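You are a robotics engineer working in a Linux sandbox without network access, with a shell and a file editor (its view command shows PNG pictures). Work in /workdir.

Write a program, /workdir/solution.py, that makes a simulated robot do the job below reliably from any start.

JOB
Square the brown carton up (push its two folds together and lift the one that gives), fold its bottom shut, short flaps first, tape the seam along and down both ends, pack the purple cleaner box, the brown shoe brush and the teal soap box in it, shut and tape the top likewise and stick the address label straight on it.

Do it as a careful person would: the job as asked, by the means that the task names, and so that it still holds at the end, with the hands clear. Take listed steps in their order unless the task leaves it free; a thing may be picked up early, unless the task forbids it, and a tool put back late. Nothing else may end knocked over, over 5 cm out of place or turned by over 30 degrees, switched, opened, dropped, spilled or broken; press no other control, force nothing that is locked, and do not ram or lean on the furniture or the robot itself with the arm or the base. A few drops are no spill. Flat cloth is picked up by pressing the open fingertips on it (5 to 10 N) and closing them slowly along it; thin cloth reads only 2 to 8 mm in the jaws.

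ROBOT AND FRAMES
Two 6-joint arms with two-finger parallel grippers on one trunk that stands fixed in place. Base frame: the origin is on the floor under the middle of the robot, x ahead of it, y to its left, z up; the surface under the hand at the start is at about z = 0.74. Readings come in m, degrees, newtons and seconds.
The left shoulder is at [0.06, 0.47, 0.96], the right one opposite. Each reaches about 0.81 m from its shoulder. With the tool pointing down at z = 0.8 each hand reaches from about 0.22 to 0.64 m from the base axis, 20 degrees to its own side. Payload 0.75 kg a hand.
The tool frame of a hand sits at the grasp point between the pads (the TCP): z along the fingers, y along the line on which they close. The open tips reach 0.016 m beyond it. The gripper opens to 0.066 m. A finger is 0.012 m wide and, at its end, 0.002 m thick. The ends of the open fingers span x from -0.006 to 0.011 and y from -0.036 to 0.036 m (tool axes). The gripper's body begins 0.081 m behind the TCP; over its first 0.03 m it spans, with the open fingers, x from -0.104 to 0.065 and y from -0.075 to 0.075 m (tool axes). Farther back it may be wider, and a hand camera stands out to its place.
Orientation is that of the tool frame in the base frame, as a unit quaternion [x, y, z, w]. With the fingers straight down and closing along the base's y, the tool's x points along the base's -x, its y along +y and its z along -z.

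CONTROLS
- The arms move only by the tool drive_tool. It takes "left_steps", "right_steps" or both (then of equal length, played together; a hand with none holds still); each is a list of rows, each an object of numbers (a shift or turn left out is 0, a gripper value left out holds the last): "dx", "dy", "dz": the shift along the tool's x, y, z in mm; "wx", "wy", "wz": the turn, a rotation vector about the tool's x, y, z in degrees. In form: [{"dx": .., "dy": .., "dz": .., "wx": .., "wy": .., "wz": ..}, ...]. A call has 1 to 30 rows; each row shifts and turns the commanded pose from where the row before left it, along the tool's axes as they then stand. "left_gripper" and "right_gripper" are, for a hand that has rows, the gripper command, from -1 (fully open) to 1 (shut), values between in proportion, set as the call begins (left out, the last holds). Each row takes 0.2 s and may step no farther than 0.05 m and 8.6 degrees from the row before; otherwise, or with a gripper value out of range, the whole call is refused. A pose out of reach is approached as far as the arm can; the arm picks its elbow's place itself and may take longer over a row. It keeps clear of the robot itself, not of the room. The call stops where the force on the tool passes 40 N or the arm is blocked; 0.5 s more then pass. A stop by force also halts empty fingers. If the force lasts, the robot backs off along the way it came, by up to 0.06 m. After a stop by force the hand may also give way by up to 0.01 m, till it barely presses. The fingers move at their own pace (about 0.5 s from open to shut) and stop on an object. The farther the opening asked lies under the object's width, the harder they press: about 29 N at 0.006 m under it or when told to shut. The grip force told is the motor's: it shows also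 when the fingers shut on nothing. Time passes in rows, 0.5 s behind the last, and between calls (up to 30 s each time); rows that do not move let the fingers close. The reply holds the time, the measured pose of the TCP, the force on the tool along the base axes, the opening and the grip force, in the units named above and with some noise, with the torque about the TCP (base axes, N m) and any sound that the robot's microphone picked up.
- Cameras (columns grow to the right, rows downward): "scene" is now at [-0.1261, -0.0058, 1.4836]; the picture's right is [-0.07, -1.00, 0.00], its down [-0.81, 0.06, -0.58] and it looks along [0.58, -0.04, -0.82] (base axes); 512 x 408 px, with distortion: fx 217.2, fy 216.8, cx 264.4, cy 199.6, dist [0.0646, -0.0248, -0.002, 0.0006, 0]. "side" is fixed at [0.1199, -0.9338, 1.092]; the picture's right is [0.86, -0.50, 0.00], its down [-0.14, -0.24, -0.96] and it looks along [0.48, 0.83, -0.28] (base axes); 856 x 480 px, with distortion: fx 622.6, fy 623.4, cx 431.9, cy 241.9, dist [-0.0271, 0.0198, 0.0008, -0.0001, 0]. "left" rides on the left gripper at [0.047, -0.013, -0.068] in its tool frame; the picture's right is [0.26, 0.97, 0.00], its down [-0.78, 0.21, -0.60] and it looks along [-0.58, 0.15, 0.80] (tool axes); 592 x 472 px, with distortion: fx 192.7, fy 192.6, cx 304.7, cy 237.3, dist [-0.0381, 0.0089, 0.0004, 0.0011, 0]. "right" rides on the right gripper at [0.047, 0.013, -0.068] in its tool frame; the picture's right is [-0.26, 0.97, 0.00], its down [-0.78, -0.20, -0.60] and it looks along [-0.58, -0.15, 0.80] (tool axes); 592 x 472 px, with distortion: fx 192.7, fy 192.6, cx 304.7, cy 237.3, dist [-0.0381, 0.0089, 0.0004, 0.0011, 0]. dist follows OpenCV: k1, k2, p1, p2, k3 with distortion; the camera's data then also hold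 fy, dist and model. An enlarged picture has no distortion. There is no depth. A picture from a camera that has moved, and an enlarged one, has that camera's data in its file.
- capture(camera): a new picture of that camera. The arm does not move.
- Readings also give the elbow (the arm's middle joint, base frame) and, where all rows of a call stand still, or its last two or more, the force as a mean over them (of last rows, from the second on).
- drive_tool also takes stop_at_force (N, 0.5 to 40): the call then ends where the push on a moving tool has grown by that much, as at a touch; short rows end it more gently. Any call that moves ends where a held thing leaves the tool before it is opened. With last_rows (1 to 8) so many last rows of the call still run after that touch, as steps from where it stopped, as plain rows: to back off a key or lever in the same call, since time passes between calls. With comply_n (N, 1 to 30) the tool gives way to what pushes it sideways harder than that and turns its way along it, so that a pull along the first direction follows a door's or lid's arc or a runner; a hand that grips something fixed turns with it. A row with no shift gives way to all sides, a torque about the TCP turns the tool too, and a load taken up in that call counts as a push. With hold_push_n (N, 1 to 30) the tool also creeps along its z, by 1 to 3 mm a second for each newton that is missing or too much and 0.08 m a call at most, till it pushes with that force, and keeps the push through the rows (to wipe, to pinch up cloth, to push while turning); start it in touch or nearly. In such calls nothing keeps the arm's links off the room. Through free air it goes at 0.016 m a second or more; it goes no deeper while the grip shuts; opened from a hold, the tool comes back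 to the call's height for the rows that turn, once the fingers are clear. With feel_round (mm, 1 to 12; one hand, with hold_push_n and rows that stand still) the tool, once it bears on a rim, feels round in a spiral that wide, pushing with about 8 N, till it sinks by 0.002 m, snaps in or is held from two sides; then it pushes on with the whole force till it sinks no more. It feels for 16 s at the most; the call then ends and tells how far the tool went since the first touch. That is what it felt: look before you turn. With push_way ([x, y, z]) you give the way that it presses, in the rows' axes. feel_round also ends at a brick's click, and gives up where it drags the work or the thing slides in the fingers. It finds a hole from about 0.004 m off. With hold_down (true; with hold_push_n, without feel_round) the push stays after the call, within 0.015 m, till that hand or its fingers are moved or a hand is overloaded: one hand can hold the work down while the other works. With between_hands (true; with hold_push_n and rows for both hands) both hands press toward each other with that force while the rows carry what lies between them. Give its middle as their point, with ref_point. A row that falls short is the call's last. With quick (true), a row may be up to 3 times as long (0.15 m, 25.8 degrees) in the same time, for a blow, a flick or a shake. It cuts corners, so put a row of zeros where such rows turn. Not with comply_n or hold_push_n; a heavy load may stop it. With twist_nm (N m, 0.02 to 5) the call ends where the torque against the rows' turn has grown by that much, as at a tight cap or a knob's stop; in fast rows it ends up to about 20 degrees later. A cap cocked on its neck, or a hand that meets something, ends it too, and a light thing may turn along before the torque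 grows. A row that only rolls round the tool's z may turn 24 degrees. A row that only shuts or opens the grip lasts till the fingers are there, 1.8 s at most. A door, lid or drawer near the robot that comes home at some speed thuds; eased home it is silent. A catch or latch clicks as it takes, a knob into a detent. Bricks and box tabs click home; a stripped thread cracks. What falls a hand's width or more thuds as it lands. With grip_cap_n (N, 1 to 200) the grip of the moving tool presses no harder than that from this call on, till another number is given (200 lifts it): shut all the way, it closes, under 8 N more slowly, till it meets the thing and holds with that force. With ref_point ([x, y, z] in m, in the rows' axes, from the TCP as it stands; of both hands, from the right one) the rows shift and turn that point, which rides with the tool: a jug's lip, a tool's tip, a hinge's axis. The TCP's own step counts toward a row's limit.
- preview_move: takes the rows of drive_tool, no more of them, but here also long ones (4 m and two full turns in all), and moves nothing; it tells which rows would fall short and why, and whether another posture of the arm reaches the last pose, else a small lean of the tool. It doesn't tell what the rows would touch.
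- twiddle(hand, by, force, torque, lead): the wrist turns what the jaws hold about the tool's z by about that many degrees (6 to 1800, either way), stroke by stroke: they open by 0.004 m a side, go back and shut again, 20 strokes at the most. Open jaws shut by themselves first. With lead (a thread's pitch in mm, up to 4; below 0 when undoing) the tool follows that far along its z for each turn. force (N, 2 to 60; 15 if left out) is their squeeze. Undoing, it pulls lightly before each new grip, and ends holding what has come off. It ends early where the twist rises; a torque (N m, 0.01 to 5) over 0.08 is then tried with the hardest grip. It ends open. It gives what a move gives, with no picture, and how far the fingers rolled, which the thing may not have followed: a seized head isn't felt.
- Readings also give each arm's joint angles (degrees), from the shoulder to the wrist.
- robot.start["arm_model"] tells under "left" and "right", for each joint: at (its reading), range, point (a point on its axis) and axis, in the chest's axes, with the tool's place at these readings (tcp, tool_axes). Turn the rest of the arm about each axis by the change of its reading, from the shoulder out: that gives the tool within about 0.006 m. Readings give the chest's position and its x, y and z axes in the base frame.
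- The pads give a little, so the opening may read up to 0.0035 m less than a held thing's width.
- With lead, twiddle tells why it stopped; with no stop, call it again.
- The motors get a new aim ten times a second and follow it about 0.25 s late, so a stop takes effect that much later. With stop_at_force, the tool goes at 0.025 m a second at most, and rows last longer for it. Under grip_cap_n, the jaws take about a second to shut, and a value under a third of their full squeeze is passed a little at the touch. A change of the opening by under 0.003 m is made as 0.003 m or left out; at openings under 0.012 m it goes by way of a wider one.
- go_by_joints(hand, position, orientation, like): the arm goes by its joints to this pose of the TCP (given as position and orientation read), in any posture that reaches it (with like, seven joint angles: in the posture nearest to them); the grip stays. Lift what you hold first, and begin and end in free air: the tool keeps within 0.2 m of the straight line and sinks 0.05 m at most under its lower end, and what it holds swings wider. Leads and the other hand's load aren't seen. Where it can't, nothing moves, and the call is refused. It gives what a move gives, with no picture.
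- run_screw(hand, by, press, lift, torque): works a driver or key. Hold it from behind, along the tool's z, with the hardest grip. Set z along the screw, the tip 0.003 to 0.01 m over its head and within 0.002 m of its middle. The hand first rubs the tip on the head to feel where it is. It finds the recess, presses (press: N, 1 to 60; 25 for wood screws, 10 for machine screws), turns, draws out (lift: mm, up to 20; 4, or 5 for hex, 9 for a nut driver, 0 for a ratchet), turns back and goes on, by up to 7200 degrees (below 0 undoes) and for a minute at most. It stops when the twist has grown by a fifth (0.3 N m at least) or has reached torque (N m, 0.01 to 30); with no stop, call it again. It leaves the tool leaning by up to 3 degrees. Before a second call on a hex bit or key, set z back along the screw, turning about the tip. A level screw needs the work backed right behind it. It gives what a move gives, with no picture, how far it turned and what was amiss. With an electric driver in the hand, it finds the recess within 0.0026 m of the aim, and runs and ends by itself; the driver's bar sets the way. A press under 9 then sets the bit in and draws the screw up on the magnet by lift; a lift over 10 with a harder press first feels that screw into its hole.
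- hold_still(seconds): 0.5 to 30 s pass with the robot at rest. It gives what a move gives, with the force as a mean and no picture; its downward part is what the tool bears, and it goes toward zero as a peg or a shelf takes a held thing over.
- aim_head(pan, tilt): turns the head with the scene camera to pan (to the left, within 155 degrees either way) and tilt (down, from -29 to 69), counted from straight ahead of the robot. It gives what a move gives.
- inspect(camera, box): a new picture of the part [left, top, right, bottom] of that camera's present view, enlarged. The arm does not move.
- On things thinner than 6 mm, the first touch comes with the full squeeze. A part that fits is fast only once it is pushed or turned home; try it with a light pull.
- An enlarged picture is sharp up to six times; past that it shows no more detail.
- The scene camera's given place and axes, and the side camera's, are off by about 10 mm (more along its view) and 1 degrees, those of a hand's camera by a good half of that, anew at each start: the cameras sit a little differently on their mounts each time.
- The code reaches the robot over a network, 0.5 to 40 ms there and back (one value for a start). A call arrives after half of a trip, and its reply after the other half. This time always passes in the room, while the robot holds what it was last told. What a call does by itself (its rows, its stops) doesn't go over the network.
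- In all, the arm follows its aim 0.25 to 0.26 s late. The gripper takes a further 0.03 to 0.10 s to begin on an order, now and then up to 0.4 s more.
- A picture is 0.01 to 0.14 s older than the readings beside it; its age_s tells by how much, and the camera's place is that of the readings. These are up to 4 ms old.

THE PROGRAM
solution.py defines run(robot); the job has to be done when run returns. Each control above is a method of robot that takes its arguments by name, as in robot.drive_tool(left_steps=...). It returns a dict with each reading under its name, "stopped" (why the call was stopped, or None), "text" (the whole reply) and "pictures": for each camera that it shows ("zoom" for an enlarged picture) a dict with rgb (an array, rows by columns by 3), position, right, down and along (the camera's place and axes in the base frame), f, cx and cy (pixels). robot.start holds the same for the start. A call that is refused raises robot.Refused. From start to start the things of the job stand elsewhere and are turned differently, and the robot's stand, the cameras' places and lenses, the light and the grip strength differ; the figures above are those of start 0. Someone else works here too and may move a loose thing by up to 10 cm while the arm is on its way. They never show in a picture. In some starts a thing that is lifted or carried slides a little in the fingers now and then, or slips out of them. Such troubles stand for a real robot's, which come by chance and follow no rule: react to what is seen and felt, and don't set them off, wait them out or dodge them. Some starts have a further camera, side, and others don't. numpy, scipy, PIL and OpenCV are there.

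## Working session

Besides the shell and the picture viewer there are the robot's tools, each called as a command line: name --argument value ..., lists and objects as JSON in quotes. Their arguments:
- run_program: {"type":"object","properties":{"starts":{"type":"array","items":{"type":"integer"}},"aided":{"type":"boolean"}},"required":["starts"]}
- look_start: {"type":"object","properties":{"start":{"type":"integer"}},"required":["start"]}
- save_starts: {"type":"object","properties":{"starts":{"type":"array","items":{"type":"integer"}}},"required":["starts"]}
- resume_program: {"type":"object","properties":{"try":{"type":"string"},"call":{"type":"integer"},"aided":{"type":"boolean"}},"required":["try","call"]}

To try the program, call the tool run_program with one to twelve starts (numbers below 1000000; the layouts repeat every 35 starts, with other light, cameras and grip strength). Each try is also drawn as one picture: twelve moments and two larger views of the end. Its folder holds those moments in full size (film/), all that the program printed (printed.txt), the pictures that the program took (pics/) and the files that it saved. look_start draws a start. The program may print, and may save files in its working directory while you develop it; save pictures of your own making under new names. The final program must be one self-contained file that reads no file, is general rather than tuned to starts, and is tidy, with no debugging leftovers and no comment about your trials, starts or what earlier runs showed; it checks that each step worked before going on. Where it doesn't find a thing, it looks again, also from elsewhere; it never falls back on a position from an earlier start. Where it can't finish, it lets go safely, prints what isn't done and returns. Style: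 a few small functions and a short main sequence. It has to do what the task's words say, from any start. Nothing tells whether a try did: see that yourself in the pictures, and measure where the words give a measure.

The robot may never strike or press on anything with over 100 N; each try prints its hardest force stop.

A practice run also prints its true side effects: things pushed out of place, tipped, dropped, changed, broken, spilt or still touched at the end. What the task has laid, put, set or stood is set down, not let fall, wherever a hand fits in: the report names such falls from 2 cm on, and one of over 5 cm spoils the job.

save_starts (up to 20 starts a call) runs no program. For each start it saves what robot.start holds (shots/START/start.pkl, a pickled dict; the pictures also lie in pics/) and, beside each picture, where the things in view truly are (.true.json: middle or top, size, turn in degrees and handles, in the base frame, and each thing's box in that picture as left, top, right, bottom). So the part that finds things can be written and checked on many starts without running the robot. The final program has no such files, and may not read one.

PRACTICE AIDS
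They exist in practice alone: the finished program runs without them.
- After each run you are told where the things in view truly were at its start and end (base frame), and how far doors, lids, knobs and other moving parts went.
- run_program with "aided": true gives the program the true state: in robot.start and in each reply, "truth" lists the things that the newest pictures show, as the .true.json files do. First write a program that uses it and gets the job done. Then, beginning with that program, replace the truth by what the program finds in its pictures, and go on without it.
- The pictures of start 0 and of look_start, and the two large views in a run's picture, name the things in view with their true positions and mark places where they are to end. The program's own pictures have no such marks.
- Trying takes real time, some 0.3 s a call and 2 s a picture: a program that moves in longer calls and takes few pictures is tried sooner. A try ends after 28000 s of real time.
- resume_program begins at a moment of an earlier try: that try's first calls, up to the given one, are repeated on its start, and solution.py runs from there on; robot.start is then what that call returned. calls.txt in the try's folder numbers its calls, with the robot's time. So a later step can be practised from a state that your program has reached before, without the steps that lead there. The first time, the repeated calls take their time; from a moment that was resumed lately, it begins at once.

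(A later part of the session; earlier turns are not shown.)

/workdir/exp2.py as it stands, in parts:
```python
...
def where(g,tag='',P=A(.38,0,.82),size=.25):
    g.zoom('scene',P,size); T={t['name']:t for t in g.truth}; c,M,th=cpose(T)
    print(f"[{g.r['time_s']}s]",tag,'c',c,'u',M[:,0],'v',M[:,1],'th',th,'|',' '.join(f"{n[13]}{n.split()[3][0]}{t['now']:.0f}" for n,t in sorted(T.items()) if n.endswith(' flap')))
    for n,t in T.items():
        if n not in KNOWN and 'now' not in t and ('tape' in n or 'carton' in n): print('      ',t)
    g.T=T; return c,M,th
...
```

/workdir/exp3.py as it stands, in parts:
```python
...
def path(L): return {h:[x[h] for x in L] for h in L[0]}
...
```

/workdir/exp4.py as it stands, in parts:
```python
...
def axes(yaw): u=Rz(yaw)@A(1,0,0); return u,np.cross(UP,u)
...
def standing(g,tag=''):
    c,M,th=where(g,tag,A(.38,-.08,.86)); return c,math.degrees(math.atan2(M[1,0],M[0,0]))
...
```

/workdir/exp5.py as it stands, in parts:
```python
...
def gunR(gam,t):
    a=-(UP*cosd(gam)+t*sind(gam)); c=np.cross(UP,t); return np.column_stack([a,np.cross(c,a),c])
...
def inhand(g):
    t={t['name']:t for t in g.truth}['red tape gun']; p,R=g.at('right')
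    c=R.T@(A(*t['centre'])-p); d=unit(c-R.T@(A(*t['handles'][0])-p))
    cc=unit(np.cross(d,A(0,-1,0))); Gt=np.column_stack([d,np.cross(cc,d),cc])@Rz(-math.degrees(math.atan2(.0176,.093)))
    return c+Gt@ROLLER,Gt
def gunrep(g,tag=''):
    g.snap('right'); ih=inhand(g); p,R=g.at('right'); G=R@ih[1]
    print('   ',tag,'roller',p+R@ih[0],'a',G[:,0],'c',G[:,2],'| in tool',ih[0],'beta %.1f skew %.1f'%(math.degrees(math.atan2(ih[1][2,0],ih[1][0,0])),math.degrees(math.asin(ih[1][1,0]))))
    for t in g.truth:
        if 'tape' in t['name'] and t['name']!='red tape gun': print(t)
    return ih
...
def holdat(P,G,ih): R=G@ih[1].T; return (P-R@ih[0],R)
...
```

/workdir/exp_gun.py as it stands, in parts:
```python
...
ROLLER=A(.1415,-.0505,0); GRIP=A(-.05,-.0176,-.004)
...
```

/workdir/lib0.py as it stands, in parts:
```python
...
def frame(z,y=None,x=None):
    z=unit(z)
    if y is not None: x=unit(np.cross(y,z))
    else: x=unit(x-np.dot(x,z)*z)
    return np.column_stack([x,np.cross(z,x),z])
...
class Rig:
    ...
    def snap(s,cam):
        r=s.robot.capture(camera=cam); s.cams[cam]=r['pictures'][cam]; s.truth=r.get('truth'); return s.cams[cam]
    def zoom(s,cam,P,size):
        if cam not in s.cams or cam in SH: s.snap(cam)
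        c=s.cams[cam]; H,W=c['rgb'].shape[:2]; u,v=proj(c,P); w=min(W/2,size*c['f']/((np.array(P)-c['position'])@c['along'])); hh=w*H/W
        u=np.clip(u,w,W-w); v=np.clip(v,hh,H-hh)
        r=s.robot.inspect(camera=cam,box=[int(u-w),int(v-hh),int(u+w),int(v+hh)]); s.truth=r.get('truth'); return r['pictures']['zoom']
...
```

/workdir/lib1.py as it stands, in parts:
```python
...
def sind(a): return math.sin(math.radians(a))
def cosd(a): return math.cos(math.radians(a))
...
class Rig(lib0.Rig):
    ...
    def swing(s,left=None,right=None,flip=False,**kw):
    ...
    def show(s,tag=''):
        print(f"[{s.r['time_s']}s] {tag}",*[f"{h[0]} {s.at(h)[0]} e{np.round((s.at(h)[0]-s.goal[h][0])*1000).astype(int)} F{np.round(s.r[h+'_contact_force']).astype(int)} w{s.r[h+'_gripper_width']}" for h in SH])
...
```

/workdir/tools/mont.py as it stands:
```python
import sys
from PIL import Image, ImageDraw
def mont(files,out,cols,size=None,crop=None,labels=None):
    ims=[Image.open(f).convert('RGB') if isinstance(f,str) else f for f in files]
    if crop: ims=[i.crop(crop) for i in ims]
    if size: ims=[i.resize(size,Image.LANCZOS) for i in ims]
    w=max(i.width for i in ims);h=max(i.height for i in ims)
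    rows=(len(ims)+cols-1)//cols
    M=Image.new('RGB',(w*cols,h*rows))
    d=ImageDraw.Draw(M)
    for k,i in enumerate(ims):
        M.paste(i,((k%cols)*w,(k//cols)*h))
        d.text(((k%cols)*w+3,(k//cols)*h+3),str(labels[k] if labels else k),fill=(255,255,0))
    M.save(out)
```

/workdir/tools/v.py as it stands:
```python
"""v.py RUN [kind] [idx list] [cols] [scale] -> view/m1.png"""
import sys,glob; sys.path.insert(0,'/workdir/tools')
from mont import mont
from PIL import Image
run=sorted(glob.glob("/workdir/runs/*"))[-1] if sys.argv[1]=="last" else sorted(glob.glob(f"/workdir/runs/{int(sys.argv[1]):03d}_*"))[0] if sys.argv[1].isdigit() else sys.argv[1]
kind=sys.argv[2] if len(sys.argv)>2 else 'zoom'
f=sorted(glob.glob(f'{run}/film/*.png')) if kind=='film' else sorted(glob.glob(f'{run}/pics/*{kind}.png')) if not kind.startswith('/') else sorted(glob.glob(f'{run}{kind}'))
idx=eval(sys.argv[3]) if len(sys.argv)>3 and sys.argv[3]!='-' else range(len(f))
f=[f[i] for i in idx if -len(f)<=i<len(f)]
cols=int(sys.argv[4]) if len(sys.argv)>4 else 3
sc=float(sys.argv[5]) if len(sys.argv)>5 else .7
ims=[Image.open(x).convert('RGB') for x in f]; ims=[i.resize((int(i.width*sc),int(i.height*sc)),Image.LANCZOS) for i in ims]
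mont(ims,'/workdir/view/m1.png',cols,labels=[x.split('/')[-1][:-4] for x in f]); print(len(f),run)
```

```bash
cd /workdir; cat > solution.py <<'E'
import sys
sys.path.insert(0,'/workdir')
from exp5 import *
@guard
def run(robot):
    g=Rig(robot); c,yaw=standing(g,'start'); u,w=axes(yaw); c[2]=.909; ih=gunrep(g)
    H=lambda a,z,gam:holdat(c+u*a+UP*z,gunR(gam,-u),ih)
    def see(t):
        g.show(t); gunrep(g,t); where(g,t,c+u*.0,.2); g.zoom('side',c+u*.0,.2)
    g.go(right=H(.0,0,20),mm=8); see('mid')
    g.go(right=H(-.09,0,50),mm=8); see('end')
    g.go(right=[H(-.11,0,55),H(-.117,-.01,55),H(-.117,-.06,55)],mm=6); see('wall')
    g.go(right=H(-.117,-.06,35),deg=4); see('35')
    g.go(right=H(-.125,-.06,15),deg=4); see('15')
E
```

```text
(no output)
```

resume_program --try "042_start5" --call 178 --aided true

```text
start 5: the program ran to its end; ended at 248 s after 24 calls; force stops 0; side effects: pk gun is still touched; picture: runs/044_start5/film.png
truly, at the start (base frame, m): brown carton middle [0.474, -0.001, 0.742], turned -88.0 degrees; purple cleaner box middle [0.288, 0.168, 0.761], turned -93.0 degrees; brown carton inside top [0.434, -0.002, 0.818], turned -88.0 degrees; brown shoe brush middle [0.436, 0.203, 0.756], turned -80.0 degrees; teal soap box middle [0.297, 0.042, 0.754], turned -168.0 degrees; address label middle [0.595, 0.175, 0.815], turned -94.0 degrees; brown carton front bottom flap middle [0.39, -0.003, 0.742], turned to 0.0 degrees (shut 90.0, open 0.0); brown carton back bottom flap middle [0.394, -0.153, 0.751], turned to 0.0 degrees (shut 90.0, open 0.0); brown carton left bottom flap middle [0.393, 0.032, 0.748], turned to 0.0 degrees (shut 90.0, open 0.0); brown carton left wall middle [0.473, 0.034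, 0.748], turned to 2.0 degrees (shut 90.0, open 0.0); brown carton back wall middle [0.478, -0.151, 0.751], turned to 178.0 degrees (shut 90.0, open 0.0); label feeder middle [0.633, 0.172, 0.777], turned -94.0 degrees; brown carton left top flap middle [0.553, 0.036, 0.748], turned to 0.0 degrees (shut 90.0, open 0.0); brown carton front top flap middle [0.557, 0.001, 0.742], turned to 0.0 degrees (shut 90.0, open 0.0); brown carton back top flap middle [0.561, -0.149, 0.751], turned to 0.0 degrees (shut 90.0, open 0.0); folded teal t-shirt middle [0.428, 0.513, 0.771], turned -89.0 degrees
truly, at the end (base frame, m): brown carton middle [0.342, -0.162, 0.861], turned -29.0 degrees; purple cleaner box middle [0.309, 0.352, 0.761], turned 179.0 degrees; brown carton inside top [0.379, -0.095, 0.901], turned -29.0 degrees; brown shoe brush middle [0.449, 0.349, 0.756], turned 1.0 degrees; teal soap box middle [0.568, 0.348, 0.754], turned -179.0 degrees; address label middle [0.595, 0.175, 0.815], turned -94.0 degrees; red tape gun middle [0.3, -0.049, 1.061], turned -29.0 degrees; brown carton left bottom flap middle [0.313, -0.057, 0.9], turned to 95.3 degrees (shut 90.0, open 0.0); brown carton back bottom flap middle [0.393, -0.058, 0.907], turned to 90.5 degrees (shut 90.0, open 0.0); brown carton left wall middle [0.279, -0.039, 0.861], turned to 91.8 degrees (shut 90.0, open 0.0); brown carton back wall middle [0.412, -0.025, 0.861], turned to 88.2 degrees (shut 90.0, open 0.0); brown carton front bottom flap middle [0.36, -0.128, 0.907], turned to 90.5 degrees (shut 90.0, open 0.0); brown carton left top flap middle [0.279, -0.039, 0.781], turned to 0.0 degrees (shut 90.0, open 0.0); brown carton right bottom flap middle [0.441, -0.13, 0.899], turned to 96.1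 degrees (shut 90.0, open 0.0); brown carton back top flap middle [0.411, -0.026, 0.778], turned to 1.0 degrees (shut 90.0, open 0.0); brown carton right wall middle [0.475, -0.147, 0.861], turned to 91.8 degrees (shut 90.0, open 0.0)
truly, parts that move: brown carton front bottom flap turns from 90 (shut) to 0 (open) degrees: 0 at the start, 0 to 90.5 on the way, 90.5 at the end; brown carton back bottom flap turns from 90 (shut) to 0 (open) degrees: 0 at the start, 0 to 90.5 on the way, 90.5 at the end; brown carton left bottom flap turns from 90 (shut) to 0 (open) degrees: 0 at the start, 0 to 95.3 on the way, 95.3 at the end; brown carton left wall turns from 90 (shut) to 0 (open) degrees: 2 at the start, 2 to 91.9 on the way, 91.8 at the end; brown carton back wall turns from 90 (shut) to 0 (open) degrees: 178 at the start, 88.1 to 178 on the way, 88.2 at the end; brown carton left top flap turns from 90 (shut) to 0 (open) degrees: 0 at the start, 0 to 0 on the way, 0 at the end; brown carton front top flap turns from 90 (shut) to 0 (open) degrees: 0 at the start, 0 to 1 on the way, 1 at the end; brown carton back top flap turns from 90 (shut) to 0 (open) degrees: 0 at the start, 0 to 1.2 on the way, 1 at the end
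state from /workdir/runs/042_start5/rig.pkl
[229.8s] start c [ 0.377 -0.093  0.861] u [ 0.875 -0.484  0.   ] v [ 0.001  0.001 -1.   ] th 91.9 | bb90 bt1 fb90 lb95 lt0 rb96 rt0
     roller [ 0.426 -0.115  0.921] a [-0.033 -0.006 -0.999] c [-0.419 -0.908  0.019] | in tool [0.18  0.056 0.089] beta 27.1 skew 6.0
   ! ['heard: rip, rip']
[234.3s] mid l [0.337 0.098 1.017] e[ 0  4 13] F[  5 -10   0] w0.0199 r [ 0.345 -0.074  1.123] e[-1 -2  9] F[ 6 12  2] w0.0217
    mid roller [ 0.388 -0.106  0.92 ] a [ 0.327 -0.201 -0.924] c [-0.499 -0.867  0.012] | in tool [0.187 0.043 0.084] beta 25.3 skew 3.9
[234.3s] mid c [ 0.377 -0.093  0.861] u [ 0.874 -0.485 -0.   ] v [-0.     0.001 -1.   ] th 91.8 | bb90 bt1 fb90 ft1 lb95 lt0 rb96
   ! ['heard: rip']
[240.2s] end l [0.336 0.099 1.017] e[ 0  4 13] F[ 4 -8  0] w0.0199 r [0.179 0.018 1.067] e[-2 -1  0] F[  3 -13  -5] w0.0217
    end roller [ 0.305 -0.057  0.922] a [ 0.69  -0.391 -0.609] c [-0.495 -0.869 -0.003] | in tool [0.183 0.037 0.087] beta 26.4 skew 2.9
[240.2s] end c [ 0.377 -0.093  0.861] u [ 0.875 -0.485 -0.001] v [ 0.     0.003 -1.   ] th 91.8 | bb90 bt1 fb90 lb95 lt0 rb96
   ! ['heard: snap, rip, rip']
[244.5s] wall l [0.336 0.099 1.018] e[ 0  5 13] F[ 3 -7 -1] w0.0199 r [0.143 0.04  1.005] e[-4  3 10] F[0 5 8] w0.0245
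    wall roller [ 0.303 -0.055  0.92 ] a [ 0.83  -0.478 -0.288] c [-0.496 -0.868  0.009] | in tool [0.188 0.001 0.082] beta 24.2 skew -7.8
[244.5s] wall c [ 0.377 -0.093  0.861] u [ 0.875 -0.485 -0.001] v [ 0.     0.003 -1.   ] th 91.8 | bb90 bt1 fb90 lb95 lt0 rb96
   ! ['heard: rip']
[246.2s] 35 l [0.336 0.099 1.018] e[ 0  5 14] F[ 3 -6 -1] w0.0199 r [0.195 0.01  1.058] e[-3  1 21] F[-3 12  6] w0.0252
    35 roller [ 0.326 -0.066  0.92 ] a [ 0.714 -0.406 -0.57 ] c [-0.49  -0.872  0.006] | in tool [ 0.188 -0.008  0.081] beta 23.8 skew -9.7
[246.2s] 35 c [ 0.377 -0.093  0.861] u [ 0.875 -0.485 -0.001] v [ 0.     0.003 -1.   ] th 91.8 | bb90 bt1 fb90 lb95 lt0 rb96
   ! ['heard: rip']
[247.9s] 15 l [0.337 0.1   1.018] e[ 0  5 14] F[ 3 -3 -3] w0.0199 r [ 0.25  -0.021  1.093] e[-2 -1 37] F[ 0 10 13] w0.0266
    15 roller [ 0.346 -0.072  0.92 ] a [ 0.565 -0.293 -0.771] c [-0.471 -0.882 -0.01 ] | in tool [ 0.188 -0.021  0.078] beta 23.0 skew -13.3
[247.9s] 15 c [ 0.377 -0.093  0.861] u [ 0.875 -0.485 -0.001] v [ 0.     0.003 -1.   ] th 91.8 | bb90 bt1 fb90 lb95 lt0 rb96
```

```bash
cd /workdir; python tools/v.py 044 zoom "[2,4,6,8,10,9]" 3 .75
```

```text
6 /workdir/runs/044_start5
```

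View /workdir/view/m1.png

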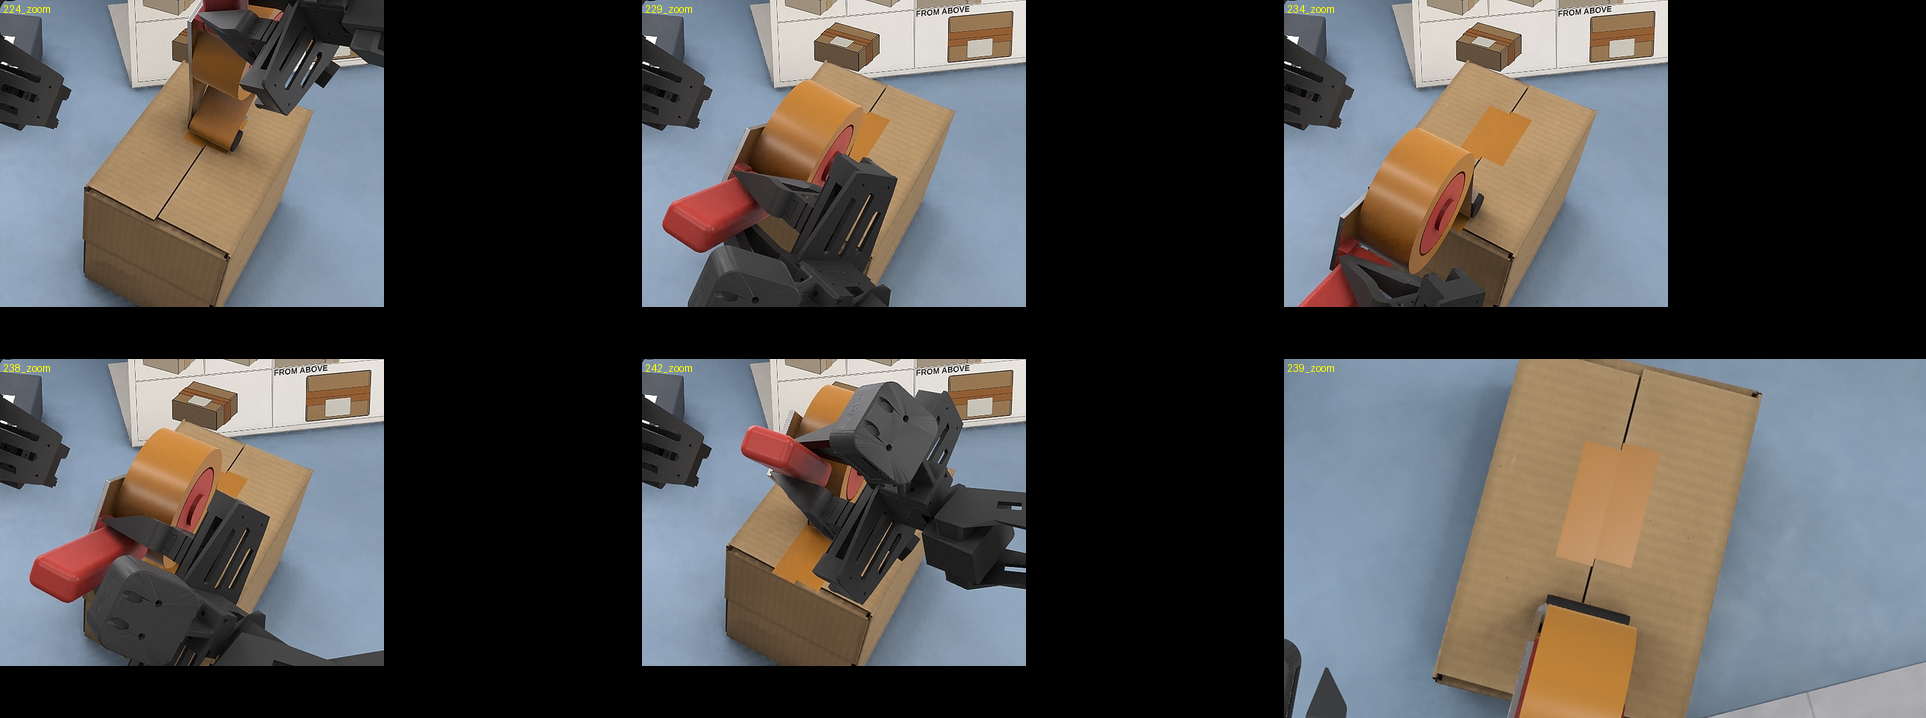

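```bash
cd /workdir; python - <<'E'
import sys; sys.path.insert(0,'tools')
from mont import mont
from PIL import Image
d='runs/044_start5/pics/'
ims=[Image.open(d+f).convert('RGB') for f in('224_zoom.png','234_zoom.png','242_zoom.png')]
ims=[i.crop((60,80,380,408)).resize((640,656),Image.LANCZOS) for i in ims]
mont(ims,'view/m1.png',3)
E
ls runs/044_start5 runs/044_start5/film
```

```text
runs/044_start5:
calls.txt
film
film.png
pics
printed.txt
rig.pkl
solution.py

runs/044_start5/film:
00_230s.png
01_230s.png
02_230s.png
03_230s.png
04_230s.png
05_230s.png
06_245s.png
07_245s.png
08_245s.png
09_245s.png
10_248s.png
11_248s.png
```

View /workdir/view/m1.png

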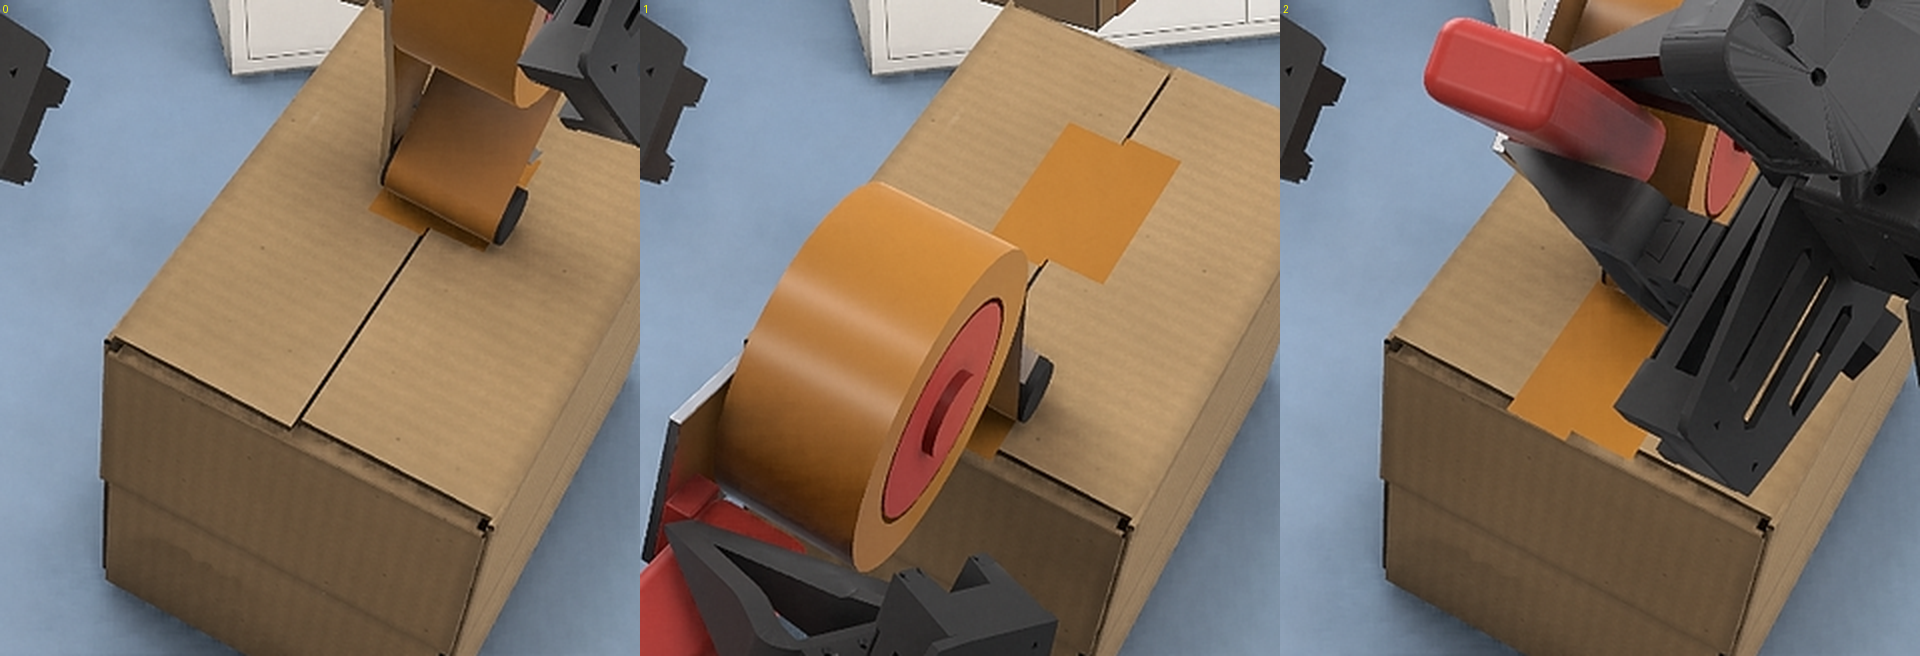

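View /workdir/runs/044_start5/film.png

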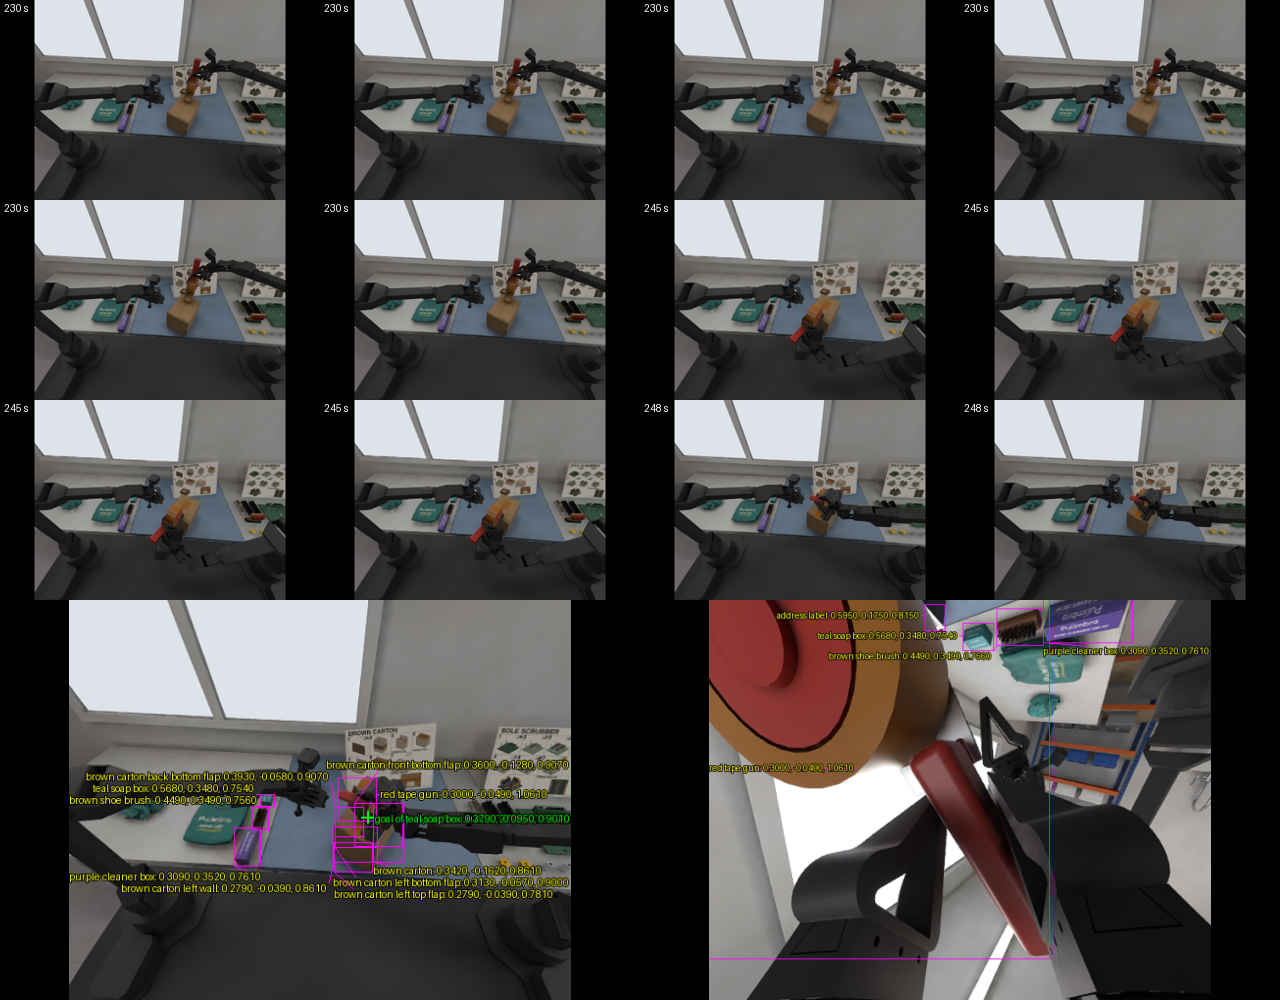

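```bash
cd /workdir
cat > solution.py <<'E'
import sys
sys.path.insert(0,'/workdir')
from exp5 import *
@guard
def run(robot):
    g=Rig(robot); c,yaw=standing(g,'start'); u,w=axes(yaw); c[2]=.909; ih=gunrep(g)
    H=lambda a,z,gam:holdat(c+u*a+UP*z,gunR(gam,-u),ih)
    def see(t):
        g.show(t); gunrep(g,t); g.zoom('scene',c+u*.04,.13)
    g.go(right=H(.02,-.004,0),mm=8); see('roll')
    for gam in(-15,-25,-35,-45):
        g.go(right=H(.02,-.002,gam),deg=4); see(gam)
    g.go(right=H(.02,.03,-20),mm=8); see('up')
    g.go(right=H(.02,.06,0),mm=8); see('up')
    g.go(right=H(.02,.10,0),mm=8); see('up')
    g.go(right=H(.02,.16,0),mm=8); see('up'); where(g)
E
```

```text
(no output)
```

resume_program --try "042_start5" --call 178 --aided true

```text
start 5: the program ran to its end; ended at 248 s after 31 calls; force stops 0; side effects: pk gun is still touched; picture: runs/045_start5/film.png
truly, at the start (base frame, m): brown carton middle [0.474, -0.001, 0.742], turned -88.0 degrees; purple cleaner box middle [0.288, 0.168, 0.761], turned -93.0 degrees; brown carton inside top [0.434, -0.002, 0.818], turned -88.0 degrees; brown shoe brush middle [0.436, 0.203, 0.756], turned -80.0 degrees; teal soap box middle [0.297, 0.042, 0.754], turned -168.0 degrees; address label middle [0.595, 0.175, 0.815], turned -94.0 degrees; brown carton front bottom flap middle [0.39, -0.003, 0.742], turned to 0.0 degrees (shut 90.0, open 0.0); brown carton back bottom flap middle [0.394, -0.153, 0.751], turned to 0.0 degrees (shut 90.0, open 0.0); brown carton left bottom flap middle [0.393, 0.032, 0.748], turned to 0.0 degrees (shut 90.0, open 0.0); brown carton left wall middle [0.473, 0.034, 0.748], turned to 2.0 degrees (shut 90.0, open 0.0); brown carton back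 wall middle [0.478, -0.151, 0.751], turned to 178.0 degrees (shut 90.0, open 0.0); label feeder middle [0.633, 0.172, 0.777], turned -94.0 degrees; brown carton left top flap middle [0.553, 0.036, 0.748], turned to 0.0 degrees (shut 90.0, open 0.0); brown carton front top flap middle [0.557, 0.001, 0.742], turned to 0.0 degrees (shut 90.0, open 0.0); brown carton back top flap middle [0.561, -0.149, 0.751], turned to 0.0 degrees (shut 90.0, open 0.0); folded teal t-shirt middle [0.428, 0.513, 0.771], turned -89.0 degrees
truly, at the end (base frame, m): brown carton middle [0.342, -0.162, 0.861], turned -29.0 degrees; purple cleaner box middle [0.309, 0.352, 0.761], turned 179.0 degrees; brown carton inside top [0.379, -0.095, 0.901], turned -29.0 degrees; brown shoe brush middle [0.449, 0.349, 0.756], turned 1.0 degrees; teal soap box middle [0.568, 0.348, 0.754], turned -179.0 degrees; address label middle [0.595, 0.175, 0.815], turned -94.0 degrees; red tape gun middle [0.441, -0.133, 1.208], turned -58.0 degrees; brown carton left bottom flap middle [0.312, -0.057, 0.9], turned to 95.3 degrees (shut 90.0, open 0.0); brown carton back bottom flap middle [0.393, -0.059, 0.907], turned to 90.2 degrees (shut 90.0, open 0.0); brown carton left wall middle [0.279, -0.039, 0.861], turned to 91.8 degrees (shut 90.0, open 0.0); brown carton back wall middle [0.411, -0.025, 0.861], turned to 88.2 degrees (shut 90.0, open 0.0); brown carton front bottom flap middle [0.36, -0.129, 0.907], turned to 90.5 degrees (shut 90.0, open 0.0); brown carton left top flap middle [0.279, -0.039, 0.782], turned to 0.0 degrees (shut 90.0, open 0.0); brown carton right bottom flap middle [0.441, -0.13, 0.899], turned to 96.1 degrees (shut 90.0, open 0.0); brown carton back top flap middle [0.411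, -0.026, 0.778], turned to 0.9 degrees (shut 90.0, open 0.0); brown carton right wall middle [0.474, -0.148, 0.861], turned to 91.8 degrees (shut 90.0, open 0.0)
truly, parts that move: brown carton front bottom flap turns from 90 (shut) to 0 (open) degrees: 0 at the start, 0 to 90.5 on the way, 90.5 at the end; brown carton back bottom flap turns from 90 (shut) to 0 (open) degrees: 0 at the start, 0 to 90.3 on the way, 90.2 at the end; brown carton left bottom flap turns from 90 (shut) to 0 (open) degrees: 0 at the start, 0 to 95.3 on the way, 95.3 at the end; brown carton left wall turns from 90 (shut) to 0 (open) degrees: 2 at the start, 2 to 91.9 on the way, 91.8 at the end; brown carton back wall turns from 90 (shut) to 0 (open) degrees: 178 at the start, 88.1 to 178 on the way, 88.2 at the end; brown carton left top flap turns from 90 (shut) to 0 (open) degrees: 0 at the start, 0 to 0 on the way, 0 at the end; brown carton front top flap turns from 90 (shut) to 0 (open) degrees: 0 at the start, 0 to 0 on the way, 0 at the end; brown carton back top flap turns from 90 (shut) to 0 (open) degrees: 0 at the start, 0 to 1.2 on the way, 0.9 at the end
[  6 -12   1] w0.0199 r [ 0.425 -0.12   1.126] e[-1 -3 16] F[12  5  5] w0.022
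    roll roller [ 0.397 -0.102  0.92 ] a [ 0.016  0.018 -1.   ] c [-0.489 -0.872 -0.024] | in tool [0.181 0.056 0.088] beta 26.7 skew 5.9
   ! ['heard: rip']
[233.1s] -15 l [0.337 0.098 1.017] e[ 0  3 13] F[  4 -10   1] w0.0199 r [ 0.471 -0.144  1.108] e[ 0 -2 12] F[-11  -4  -2] w0.022
    -15 roller [ 0.394 -0.097  0.921] a [-0.233  0.163 -0.959] c [-0.497 -0.867 -0.027] | in tool [0.18  0.056 0.089] beta 27.2 skew 6.1
[234.3s] -25 l [0.337 0.098 1.017] e[ 0  4 13] F[  4 -10   1] w0.0199 r [ 0.498 -0.16   1.088] e[-1 -2 10] F[-13  -4  -1] w0.022
    -25 roller [ 0.391 -0.098  0.921] a [-0.39   0.241 -0.888] c [-0.497 -0.868 -0.017] | in tool [0.179 0.057 0.088] beta 26.9 skew 6.6
[235.6s] -35 l [0.337 0.098 1.017] e[ 0  4 13] F[ 4 -9  0] w0.0199 r [ 0.523 -0.171  1.064] e[0 0 9] F[-14  -3  -1] w0.022
    -35 roller [ 0.392 -0.098  0.922] a [-0.518  0.309 -0.797] c [-0.494 -0.869 -0.016] | in tool [0.179 0.056 0.088] beta 27.1 skew 6.4
[236.8s] -45 l [0.337 0.098 1.017] e[ 0  4 13] F[ 3 -9  0] w0.0199 r [ 0.549 -0.185  1.043] e[ 5 -3 15] F[-12  -4   4] w0.022
    -45 roller [ 0.4   -0.106  0.923] a [-0.622  0.343 -0.704] c [-0.479 -0.878 -0.004] | in tool [0.181 0.054 0.084] beta 25.5 skew 5.8
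   ! ['heard: rip']
[240.6s] up l [0.337 0.099 1.017] e[ 0  4 13] F[ 4 -7 -1] w0.0199 r [ 0.487 -0.152  1.118] e[ 1 -2 -2] F[18  5 -2] w0.0217
    up roller [ 0.398 -0.108  0.935] a [-0.295  0.151 -0.943] c [-0.484 -0.875  0.011] | in tool [0.182 0.053 0.088] beta 26.6 skew 5.4
[243.4s] up l [0.337 0.099 1.018] e[ 0  5 13] F[ 3 -7  0] w0.0199 r [ 0.427 -0.118  1.173] e[ 1 -1 -1] F[  3   1 -11] w0.0217
    up roller [ 0.397 -0.109  0.966] a [ 0.004 -0.015 -1.   ] c [-0.483 -0.876  0.011] | in tool [0.183 0.052 0.088] beta 26.7 skew 5.2
[245.2s] up l [0.336 0.099 1.018] e[ 0  5 13] F[ 2 -6 -1] w0.0199 r [ 0.427 -0.117  1.212] e[ 1  0 -2] F[-11  -8 -14] w0.0217
    up roller [ 0.399 -0.108  1.005] a [ 0.006 -0.015 -1.   ] c [-0.486 -0.874  0.01 ] | in tool [0.183 0.05  0.089] beta 26.7 skew 4.9
   ! ['heard: snap']
[247.4s] up l [0.336 0.099 1.018] e[ 0  5 14] F[ 3 -4 -2] w0.0199 r [ 0.425 -0.119  1.273] e[-1 -2 -1] F[-11  -9 -17] w0.0217
    up roller [ 0.398 -0.112  1.066] a [ 0.006 -0.026 -1.   ] c [-0.487 -0.873  0.02 ] | in tool [0.185 0.048 0.087] beta 26.2 skew 4.7
[247.4s]  c [ 0.376 -0.093  0.861] u [ 0.875 -0.485 -0.002] v [-0.001  0.002 -1.   ] th 91.8 | bb90 bt1 fb90 lb95 lt0 rb96
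```

```bash
cd /workdir; head -5 runs/045*/printed.txt | cut -c1-200; python tools/v.py 045 zoom "[1,2,4,5,6,7,8,9]" 4 .9
```

```text
state from /workdir/runs/042_start5/rig.pkl
[229.8s] start c [ 0.377 -0.093  0.861] u [ 0.875 -0.484  0.   ] v [ 0.001  0.001 -1.   ] th 91.9 | bb90 bt1 fb90 lb95 lt0 rb96 rt0
     roller [ 0.426 -0.115  0.921] a [-0.033 -0.006 -0.999] c [-0.419 -0.908  0.019] | in tool [0.18  0.056 0.089] beta 27.1 skew 6.0
   ! ['heard: rip']
[231.7s] roll l [0.337 0.098 1.017] e[ 0  3 13] F[  6 -12   1] w0.0199 r [ 0.425 -0.12   1.126] e[-1 -3 16] F[12  5  5] w0.022
8 /workdir/runs/045_start5
```

View /workdir/view/m1.png

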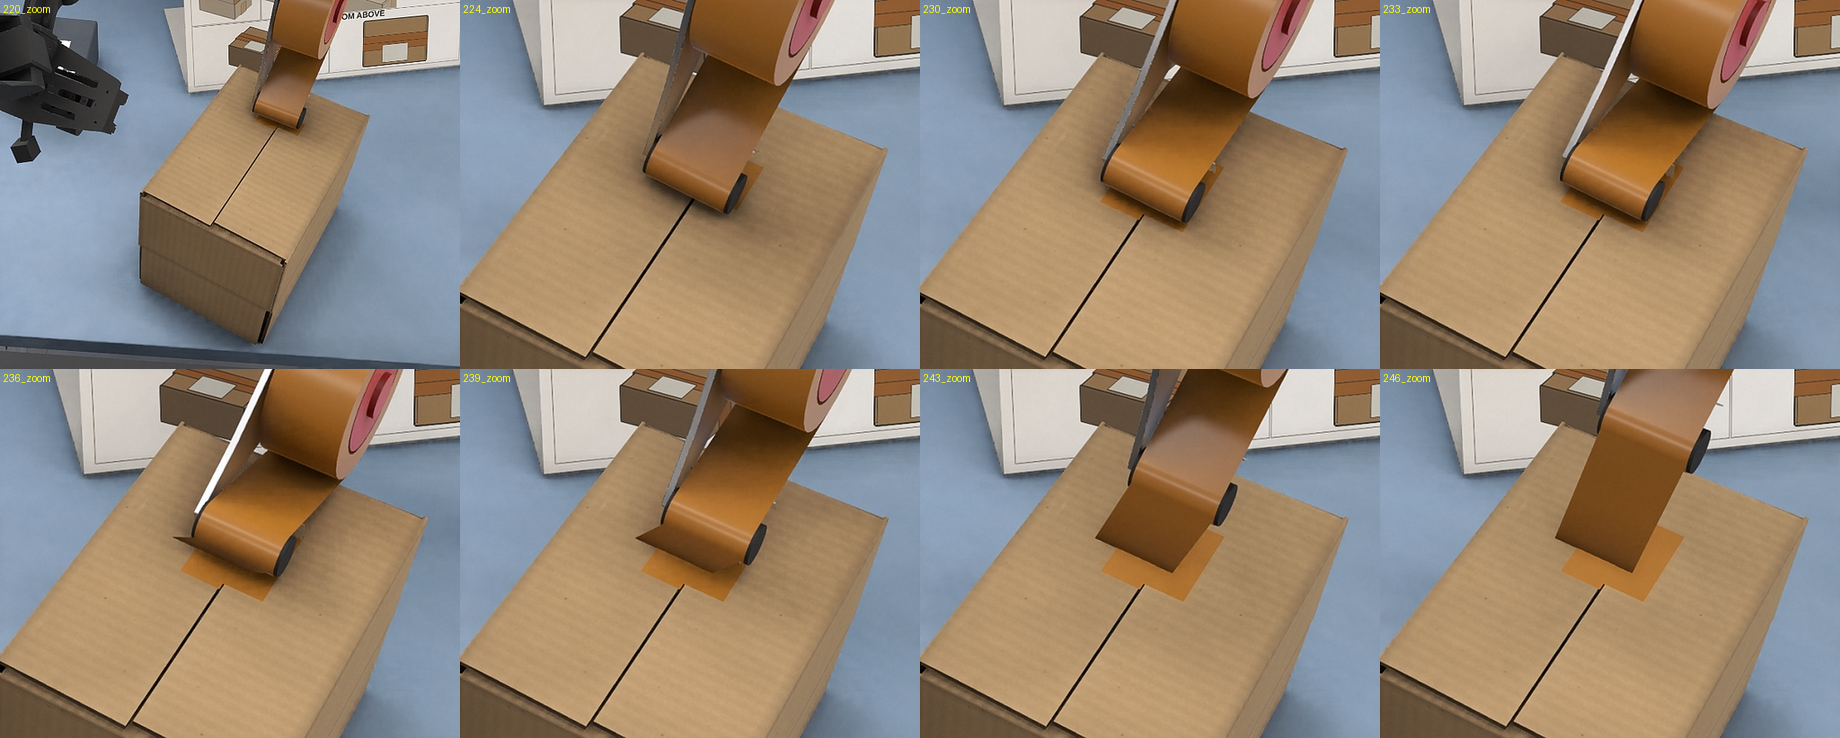

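```bash
cd /workdir; tail -2 runs/045*/calls.txt
cat >> exp5.py <<'E'
def steady(c,yaw,top,at,tilt=40):
    u,w=axes(yaw); return tip(A(c[0],c[1],top)+u*at,frame(-w*sind(tilt)-UP*cosd(tilt),x=w))
E
cat > solution.py <<'E'
import sys
sys.path.insert(0,'/workdir')
from exp5 import *
@guard
def run(robot):
    g=Rig(robot); c,yaw=standing(g,'start'); u,w=axes(yaw); c[2]=.909; ih=gunrep(g)
    H=lambda a,z,gam:holdat(c+u*a+UP*z,gunR(gam,-u),ih)
    def see(t,P=c):
        g.show(t); g.snap('right'); p,R=g.at('right'); i=inhand(g); r=p+R@i[0]-c; cc,_=standing(g,'  roller u %.3f w %.3f z %.3f skew %.1f'%(r@u,r@w,r[2],math.degrees(math.asin(i[1][1,0]))))
    S=lambda at,z:steady(c,yaw,.909+z,at)
    g.go(right=[H(.165,.08,-8),H(.155,-.055,-8)],settle=1)
    g.swing(left=S(-.05,.05),lg_=-1); g.go(left=S(-.05,-.02),mm=8); see('held')
    g.go(right=H(.091,-.055,-8),mm=6); see('wall')
    g.go(right=H(.091,-.008,-8),mm=6); see('rim')
    g.go(right=[H(.1,.009,-5),H(.098,-.008,0),H(.07,-.008,0)],mm=5); see('top')
    g.go(left=[S(-.05,.02),(S(-.05,.06)[0]+w*.12,None)])
    g.go(right=H(-.105,-.008,0),mm=8); see('end')
    g.go(right=[H(-.105,.004,20),H(-.108,.008,50)],deg=6); see('leant')
    g.go(left=S(.03,.05)); g.go(left=S(.03,-.02),mm=8)
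    g.go(right=[H(-.125,.006,55),H(-.128,-.008,55),H(-.11,-.012,55)],mm=5); see('over')
    g.go(right=H(-.11,-.055,55),mm=6); see('down')
    g.go(right=H(-.13,-.08,55),mm=6); see('span')
    g.go(right=H(-.135,-.08,30),deg=4); see('30')
    g.go(right=H(-.15,-.08,10),deg=4); see('10')
E
```

```text
208 247.5 s inspect
209 247.5 s inspect
```

resume_program --try "045_start5" --call 209 --aided true

```text
start 5: the program ran to its end; ended at 276 s after 25 calls; force stops 0; side effects: pk carton left is still touched; pk gun is still touched; picture: runs/046_start5/film.png
truly, at the start (base frame, m): brown carton middle [0.474, -0.001, 0.742], turned -88.0 degrees; purple cleaner box middle [0.288, 0.168, 0.761], turned -93.0 degrees; brown carton inside top [0.434, -0.002, 0.818], turned -88.0 degrees; brown shoe brush middle [0.436, 0.203, 0.756], turned -80.0 degrees; teal soap box middle [0.297, 0.042, 0.754], turned -168.0 degrees; address label middle [0.595, 0.175, 0.815], turned -94.0 degrees; brown carton front bottom flap middle [0.39, -0.003, 0.742], turned to 0.0 degrees (shut 90.0, open 0.0); brown carton back bottom flap middle [0.394, -0.153, 0.751], turned to 0.0 degrees (shut 90.0, open 0.0); brown carton left bottom flap middle [0.393, 0.032, 0.748], turned to 0.0 degrees (shut 90.0, open 0.0); brown carton left wall middle [0.473, 0.034, 0.748], turned to 2.0 degrees (shut 90.0, open 0.0); brown carton back wall middle [0.478, -0.151, 0.751], turned to 178.0 degrees (shut 90.0, open 0.0); label feeder middle [0.633, 0.172, 0.777], turned -94.0 degrees; brown carton left top flap middle [0.553, 0.036, 0.748], turned to 0.0 degrees (shut 90.0, open 0.0); brown carton front top flap middle [0.557, 0.001, 0.742], turned to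 0.0 degrees (shut 90.0, open 0.0); brown carton back top flap middle [0.561, -0.149, 0.751], turned to 0.0 degrees (shut 90.0, open 0.0); folded teal t-shirt middle [0.428, 0.513, 0.771], turned -89.0 degrees
truly, at the end (base frame, m): brown carton middle [0.26, -0.064, 0.911], turned -2.0 degrees; purple cleaner box middle [0.309, 0.352, 0.761], turned 179.0 degrees; brown carton inside top [0.246, 0.015, 0.943], turned -2.0 degrees; brown shoe brush middle [0.449, 0.349, 0.756], turned 1.0 degrees; teal soap box middle [0.568, 0.348, 0.754], turned -179.0 degrees; address label middle [0.595, 0.175, 0.815], turned -94.0 degrees; brown carton right wall middle [0.361, 0.01, 0.959], turned to 91.7 degrees (shut 90.0, open 0.0); red tape gun middle [0.25, 0.003, 1.081], turned -4.0 degrees; brown carton right bottom flap middle [0.309, 0.012, 0.975], turned to 95.9 degrees (shut 90.0, open 0.0); brown carton front bottom flap middle [0.241, -0.023, 0.949], turned to 90.3 degrees (shut 90.0, open 0.0); brown carton back bottom flap middle [0.241, 0.054, 0.944], turned to 90.5 degrees (shut 90.0, open 0.0); brown carton back wall middle [0.264, 0.089, 0.902], turned to 88.3 degrees (shut 90.0, open 0.0); brown carton left bottom flap middle [0.179, 0.018, 0.905], turned to 95.3 degrees (shut 90.0, open 0.0); brown carton back top flap middle [0.303, 0.085, 0.828], turned to -0.7 degrees (shut 90.0, open 0.0); brown carton left wall middle [0.163, 0.015, 0.854], turned to 91.7 degrees (shut 90.0, open 0.0); label feeder middle [0.633, 0.172, 0.777], turned -94.0 degrees
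truly, parts that move: brown carton front bottom flap turns from 90 (shut) to 0 (open) degrees: 0 at the start, 0 to 90.5 on the way, 90.3 at the end; brown carton back bottom flap turns from 90 (shut) to 0 (open) degrees: 0 at the start, 0 to 90.5 on the way, 90.5 at the end; brown carton left bottom flap turns from 90 (shut) to 0 (open) degrees: 0 at the start, 0 to 95.3 on the way, 95.3 at the end; brown carton left wall turns from 90 (shut) to 0 (open) degrees: 2 at the start, 2 to 91.9 on the way, 91.7 at the end; brown carton back wall turns from 90 (shut) to 0 (open) degrees: 178 at the start, 88.1 to 178 on the way, 88.3 at the end; brown carton left top flap turns from 90 (shut) to 0 (open) degrees: 0 at the start, 0 to 0 on the way, 0 at the end; brown carton front top flap turns from 90 (shut) to 0 (open) degrees: 0 at the start, 0 to 1.2 on the way, 0.9 at the end; brown carton back top flap turns from 90 (shut) to 0 (open) degrees: 0 at the start, -1.9 to 1.2 on the way, -0.7 at the end
state from /workdir/runs/045_start5/rig.pkl
[247.5s] start c [ 0.376 -0.093  0.861] u [ 0.875 -0.485 -0.002] v [-0.001  0.002 -1.   ] th 91.8 | bb90 bt1 fb90 lb95 lt0 rb96
     roller [ 0.398 -0.112  1.066] a [ 0.006 -0.026 -1.   ] c [-0.488 -0.873  0.019] | in tool [0.185 0.048 0.087] beta 26.3 skew 4.7
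[257.8s] held l [ 0.341 -0.061  0.926] e[ 4 -1 25] F[ 9 -9 16] w0.0661 r [ 0.566 -0.195  1.054] e[-1  0 -1] F[12  2 -7] w0.0217
[257.8s]   roller u 0.149 w 0.005 z -0.051 skew 5.0 c [ 0.375 -0.097  0.861] u [ 0.876 -0.482 -0.001] v [-0.     0.002 -1.   ] th 91.8 | bb90 bt-2 fb90 lb95 lt0 rb96
[260.6s] wall l [ 0.341 -0.061  0.926] e[ 3 -1 25] F[ 7 -6 15] w0.0661 r [ 0.516 -0.172  1.057] e[ 6 -8  2] F[22  2 -3] w0.0227
[260.6s]   roller u 0.127 w 0.003 z -0.057 skew -1.0 c [ 0.375 -0.097  0.861] u [ 0.875 -0.484 -0.001] v [-0.     0.001 -1.   ] th 91.8 | bb90 bt-2 fb90 lb95 lt0 rb96
   ! ['heard: rip']
[263.1s] rim l [ 0.341 -0.061  0.926] e[ 3 -1 25] F[ 6 -5 14] w0.0661 r [ 0.515 -0.17   1.101] e[ 4 -7 -1] F[  6  -1 -13] w0.0227
[263.1s]   roller u 0.125 w 0.003 z -0.014 skew -1.1 c [ 0.375 -0.097  0.861] u [ 0.875 -0.484 -0.001] v [-0.     0.001 -1.   ] th 91.8 | bb90 bt-2 fb90 lb95 lt0 rb96
   ! ['heard: rip']
[266.7s] top l [ 0.341 -0.061  0.926] e[ 3 -1 25] F[ 4 -3 14] w0.0661 r [ 0.474 -0.149  1.11 ] e[ 7 -9  2] F[21  4 -3] w0.0241
[266.7s]   roller u 0.126 w 0.004 z -0.008 skew -5.1 c [ 0.375 -0.097  0.861] u [ 0.874 -0.485 -0.001] v [ 0.     0.001 -1.   ] th 91.7 | bb90 bt-2 fb90 lb95 lt0 rb96
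   ! ['heard: snap']
[273.6s] end l [0.396 0.05  0.997] e[ 0  5 16] F[ 9 -7 -2] w0.0658 r [ 0.327 -0.064  1.125] e[13 -9 17] F[19 10  2] w0.0262
[273.6s]   roller u -0.017 w 0.087 z 0.020 skew -7.9 c [0.276 0.01  0.886] u [ 0.962 -0.048  0.268] v [ 0.265 -0.06  -0.962] th 91.7 | bb90 bt-1 fb90 ft1 lb95 rb96
   ! ['heard: rip']
[276.0s] leant l [0.396 0.05  0.998] e[ 0  5 16] F[ 8 -6 -1] w0.0658 r [0.175 0.024 1.088] e[13 -5 13] F[ 10 -13   1] w0.0252
[276.0s]   roller u -0.059 w 0.087 z 0.078 skew -8.0 c [0.262 0.012 0.906] u [ 0.882 -0.023  0.47 ] v [ 0.468 -0.063 -0.882] th 91.7 | bb90 bt-1 fb90 ft1 lb95 rb96
HALT IK left way 0 row 2/4 None [ 0.408 -0.099  0.971]
```

```bash
cd /workdir; python - <<'E'
s=open('solution.py').read()
s=s.replace("[H(.1,.009,-5),H(.098,-.008,0),H(.07,-.008,0)]","[H(.116,.002,-6),H(.116,.026,-3),H(.098,.026,0),H(.098,-.008,0),H(.07,-.008,0)]")
s=s.replace("g.show(t); g.snap","print(t,g.at('right')[0]-g.goal['right'][0],g.r['right_gripper_width']); g.snap")
open('solution.py','w').write(s)
E
```

```text
(no output)
```

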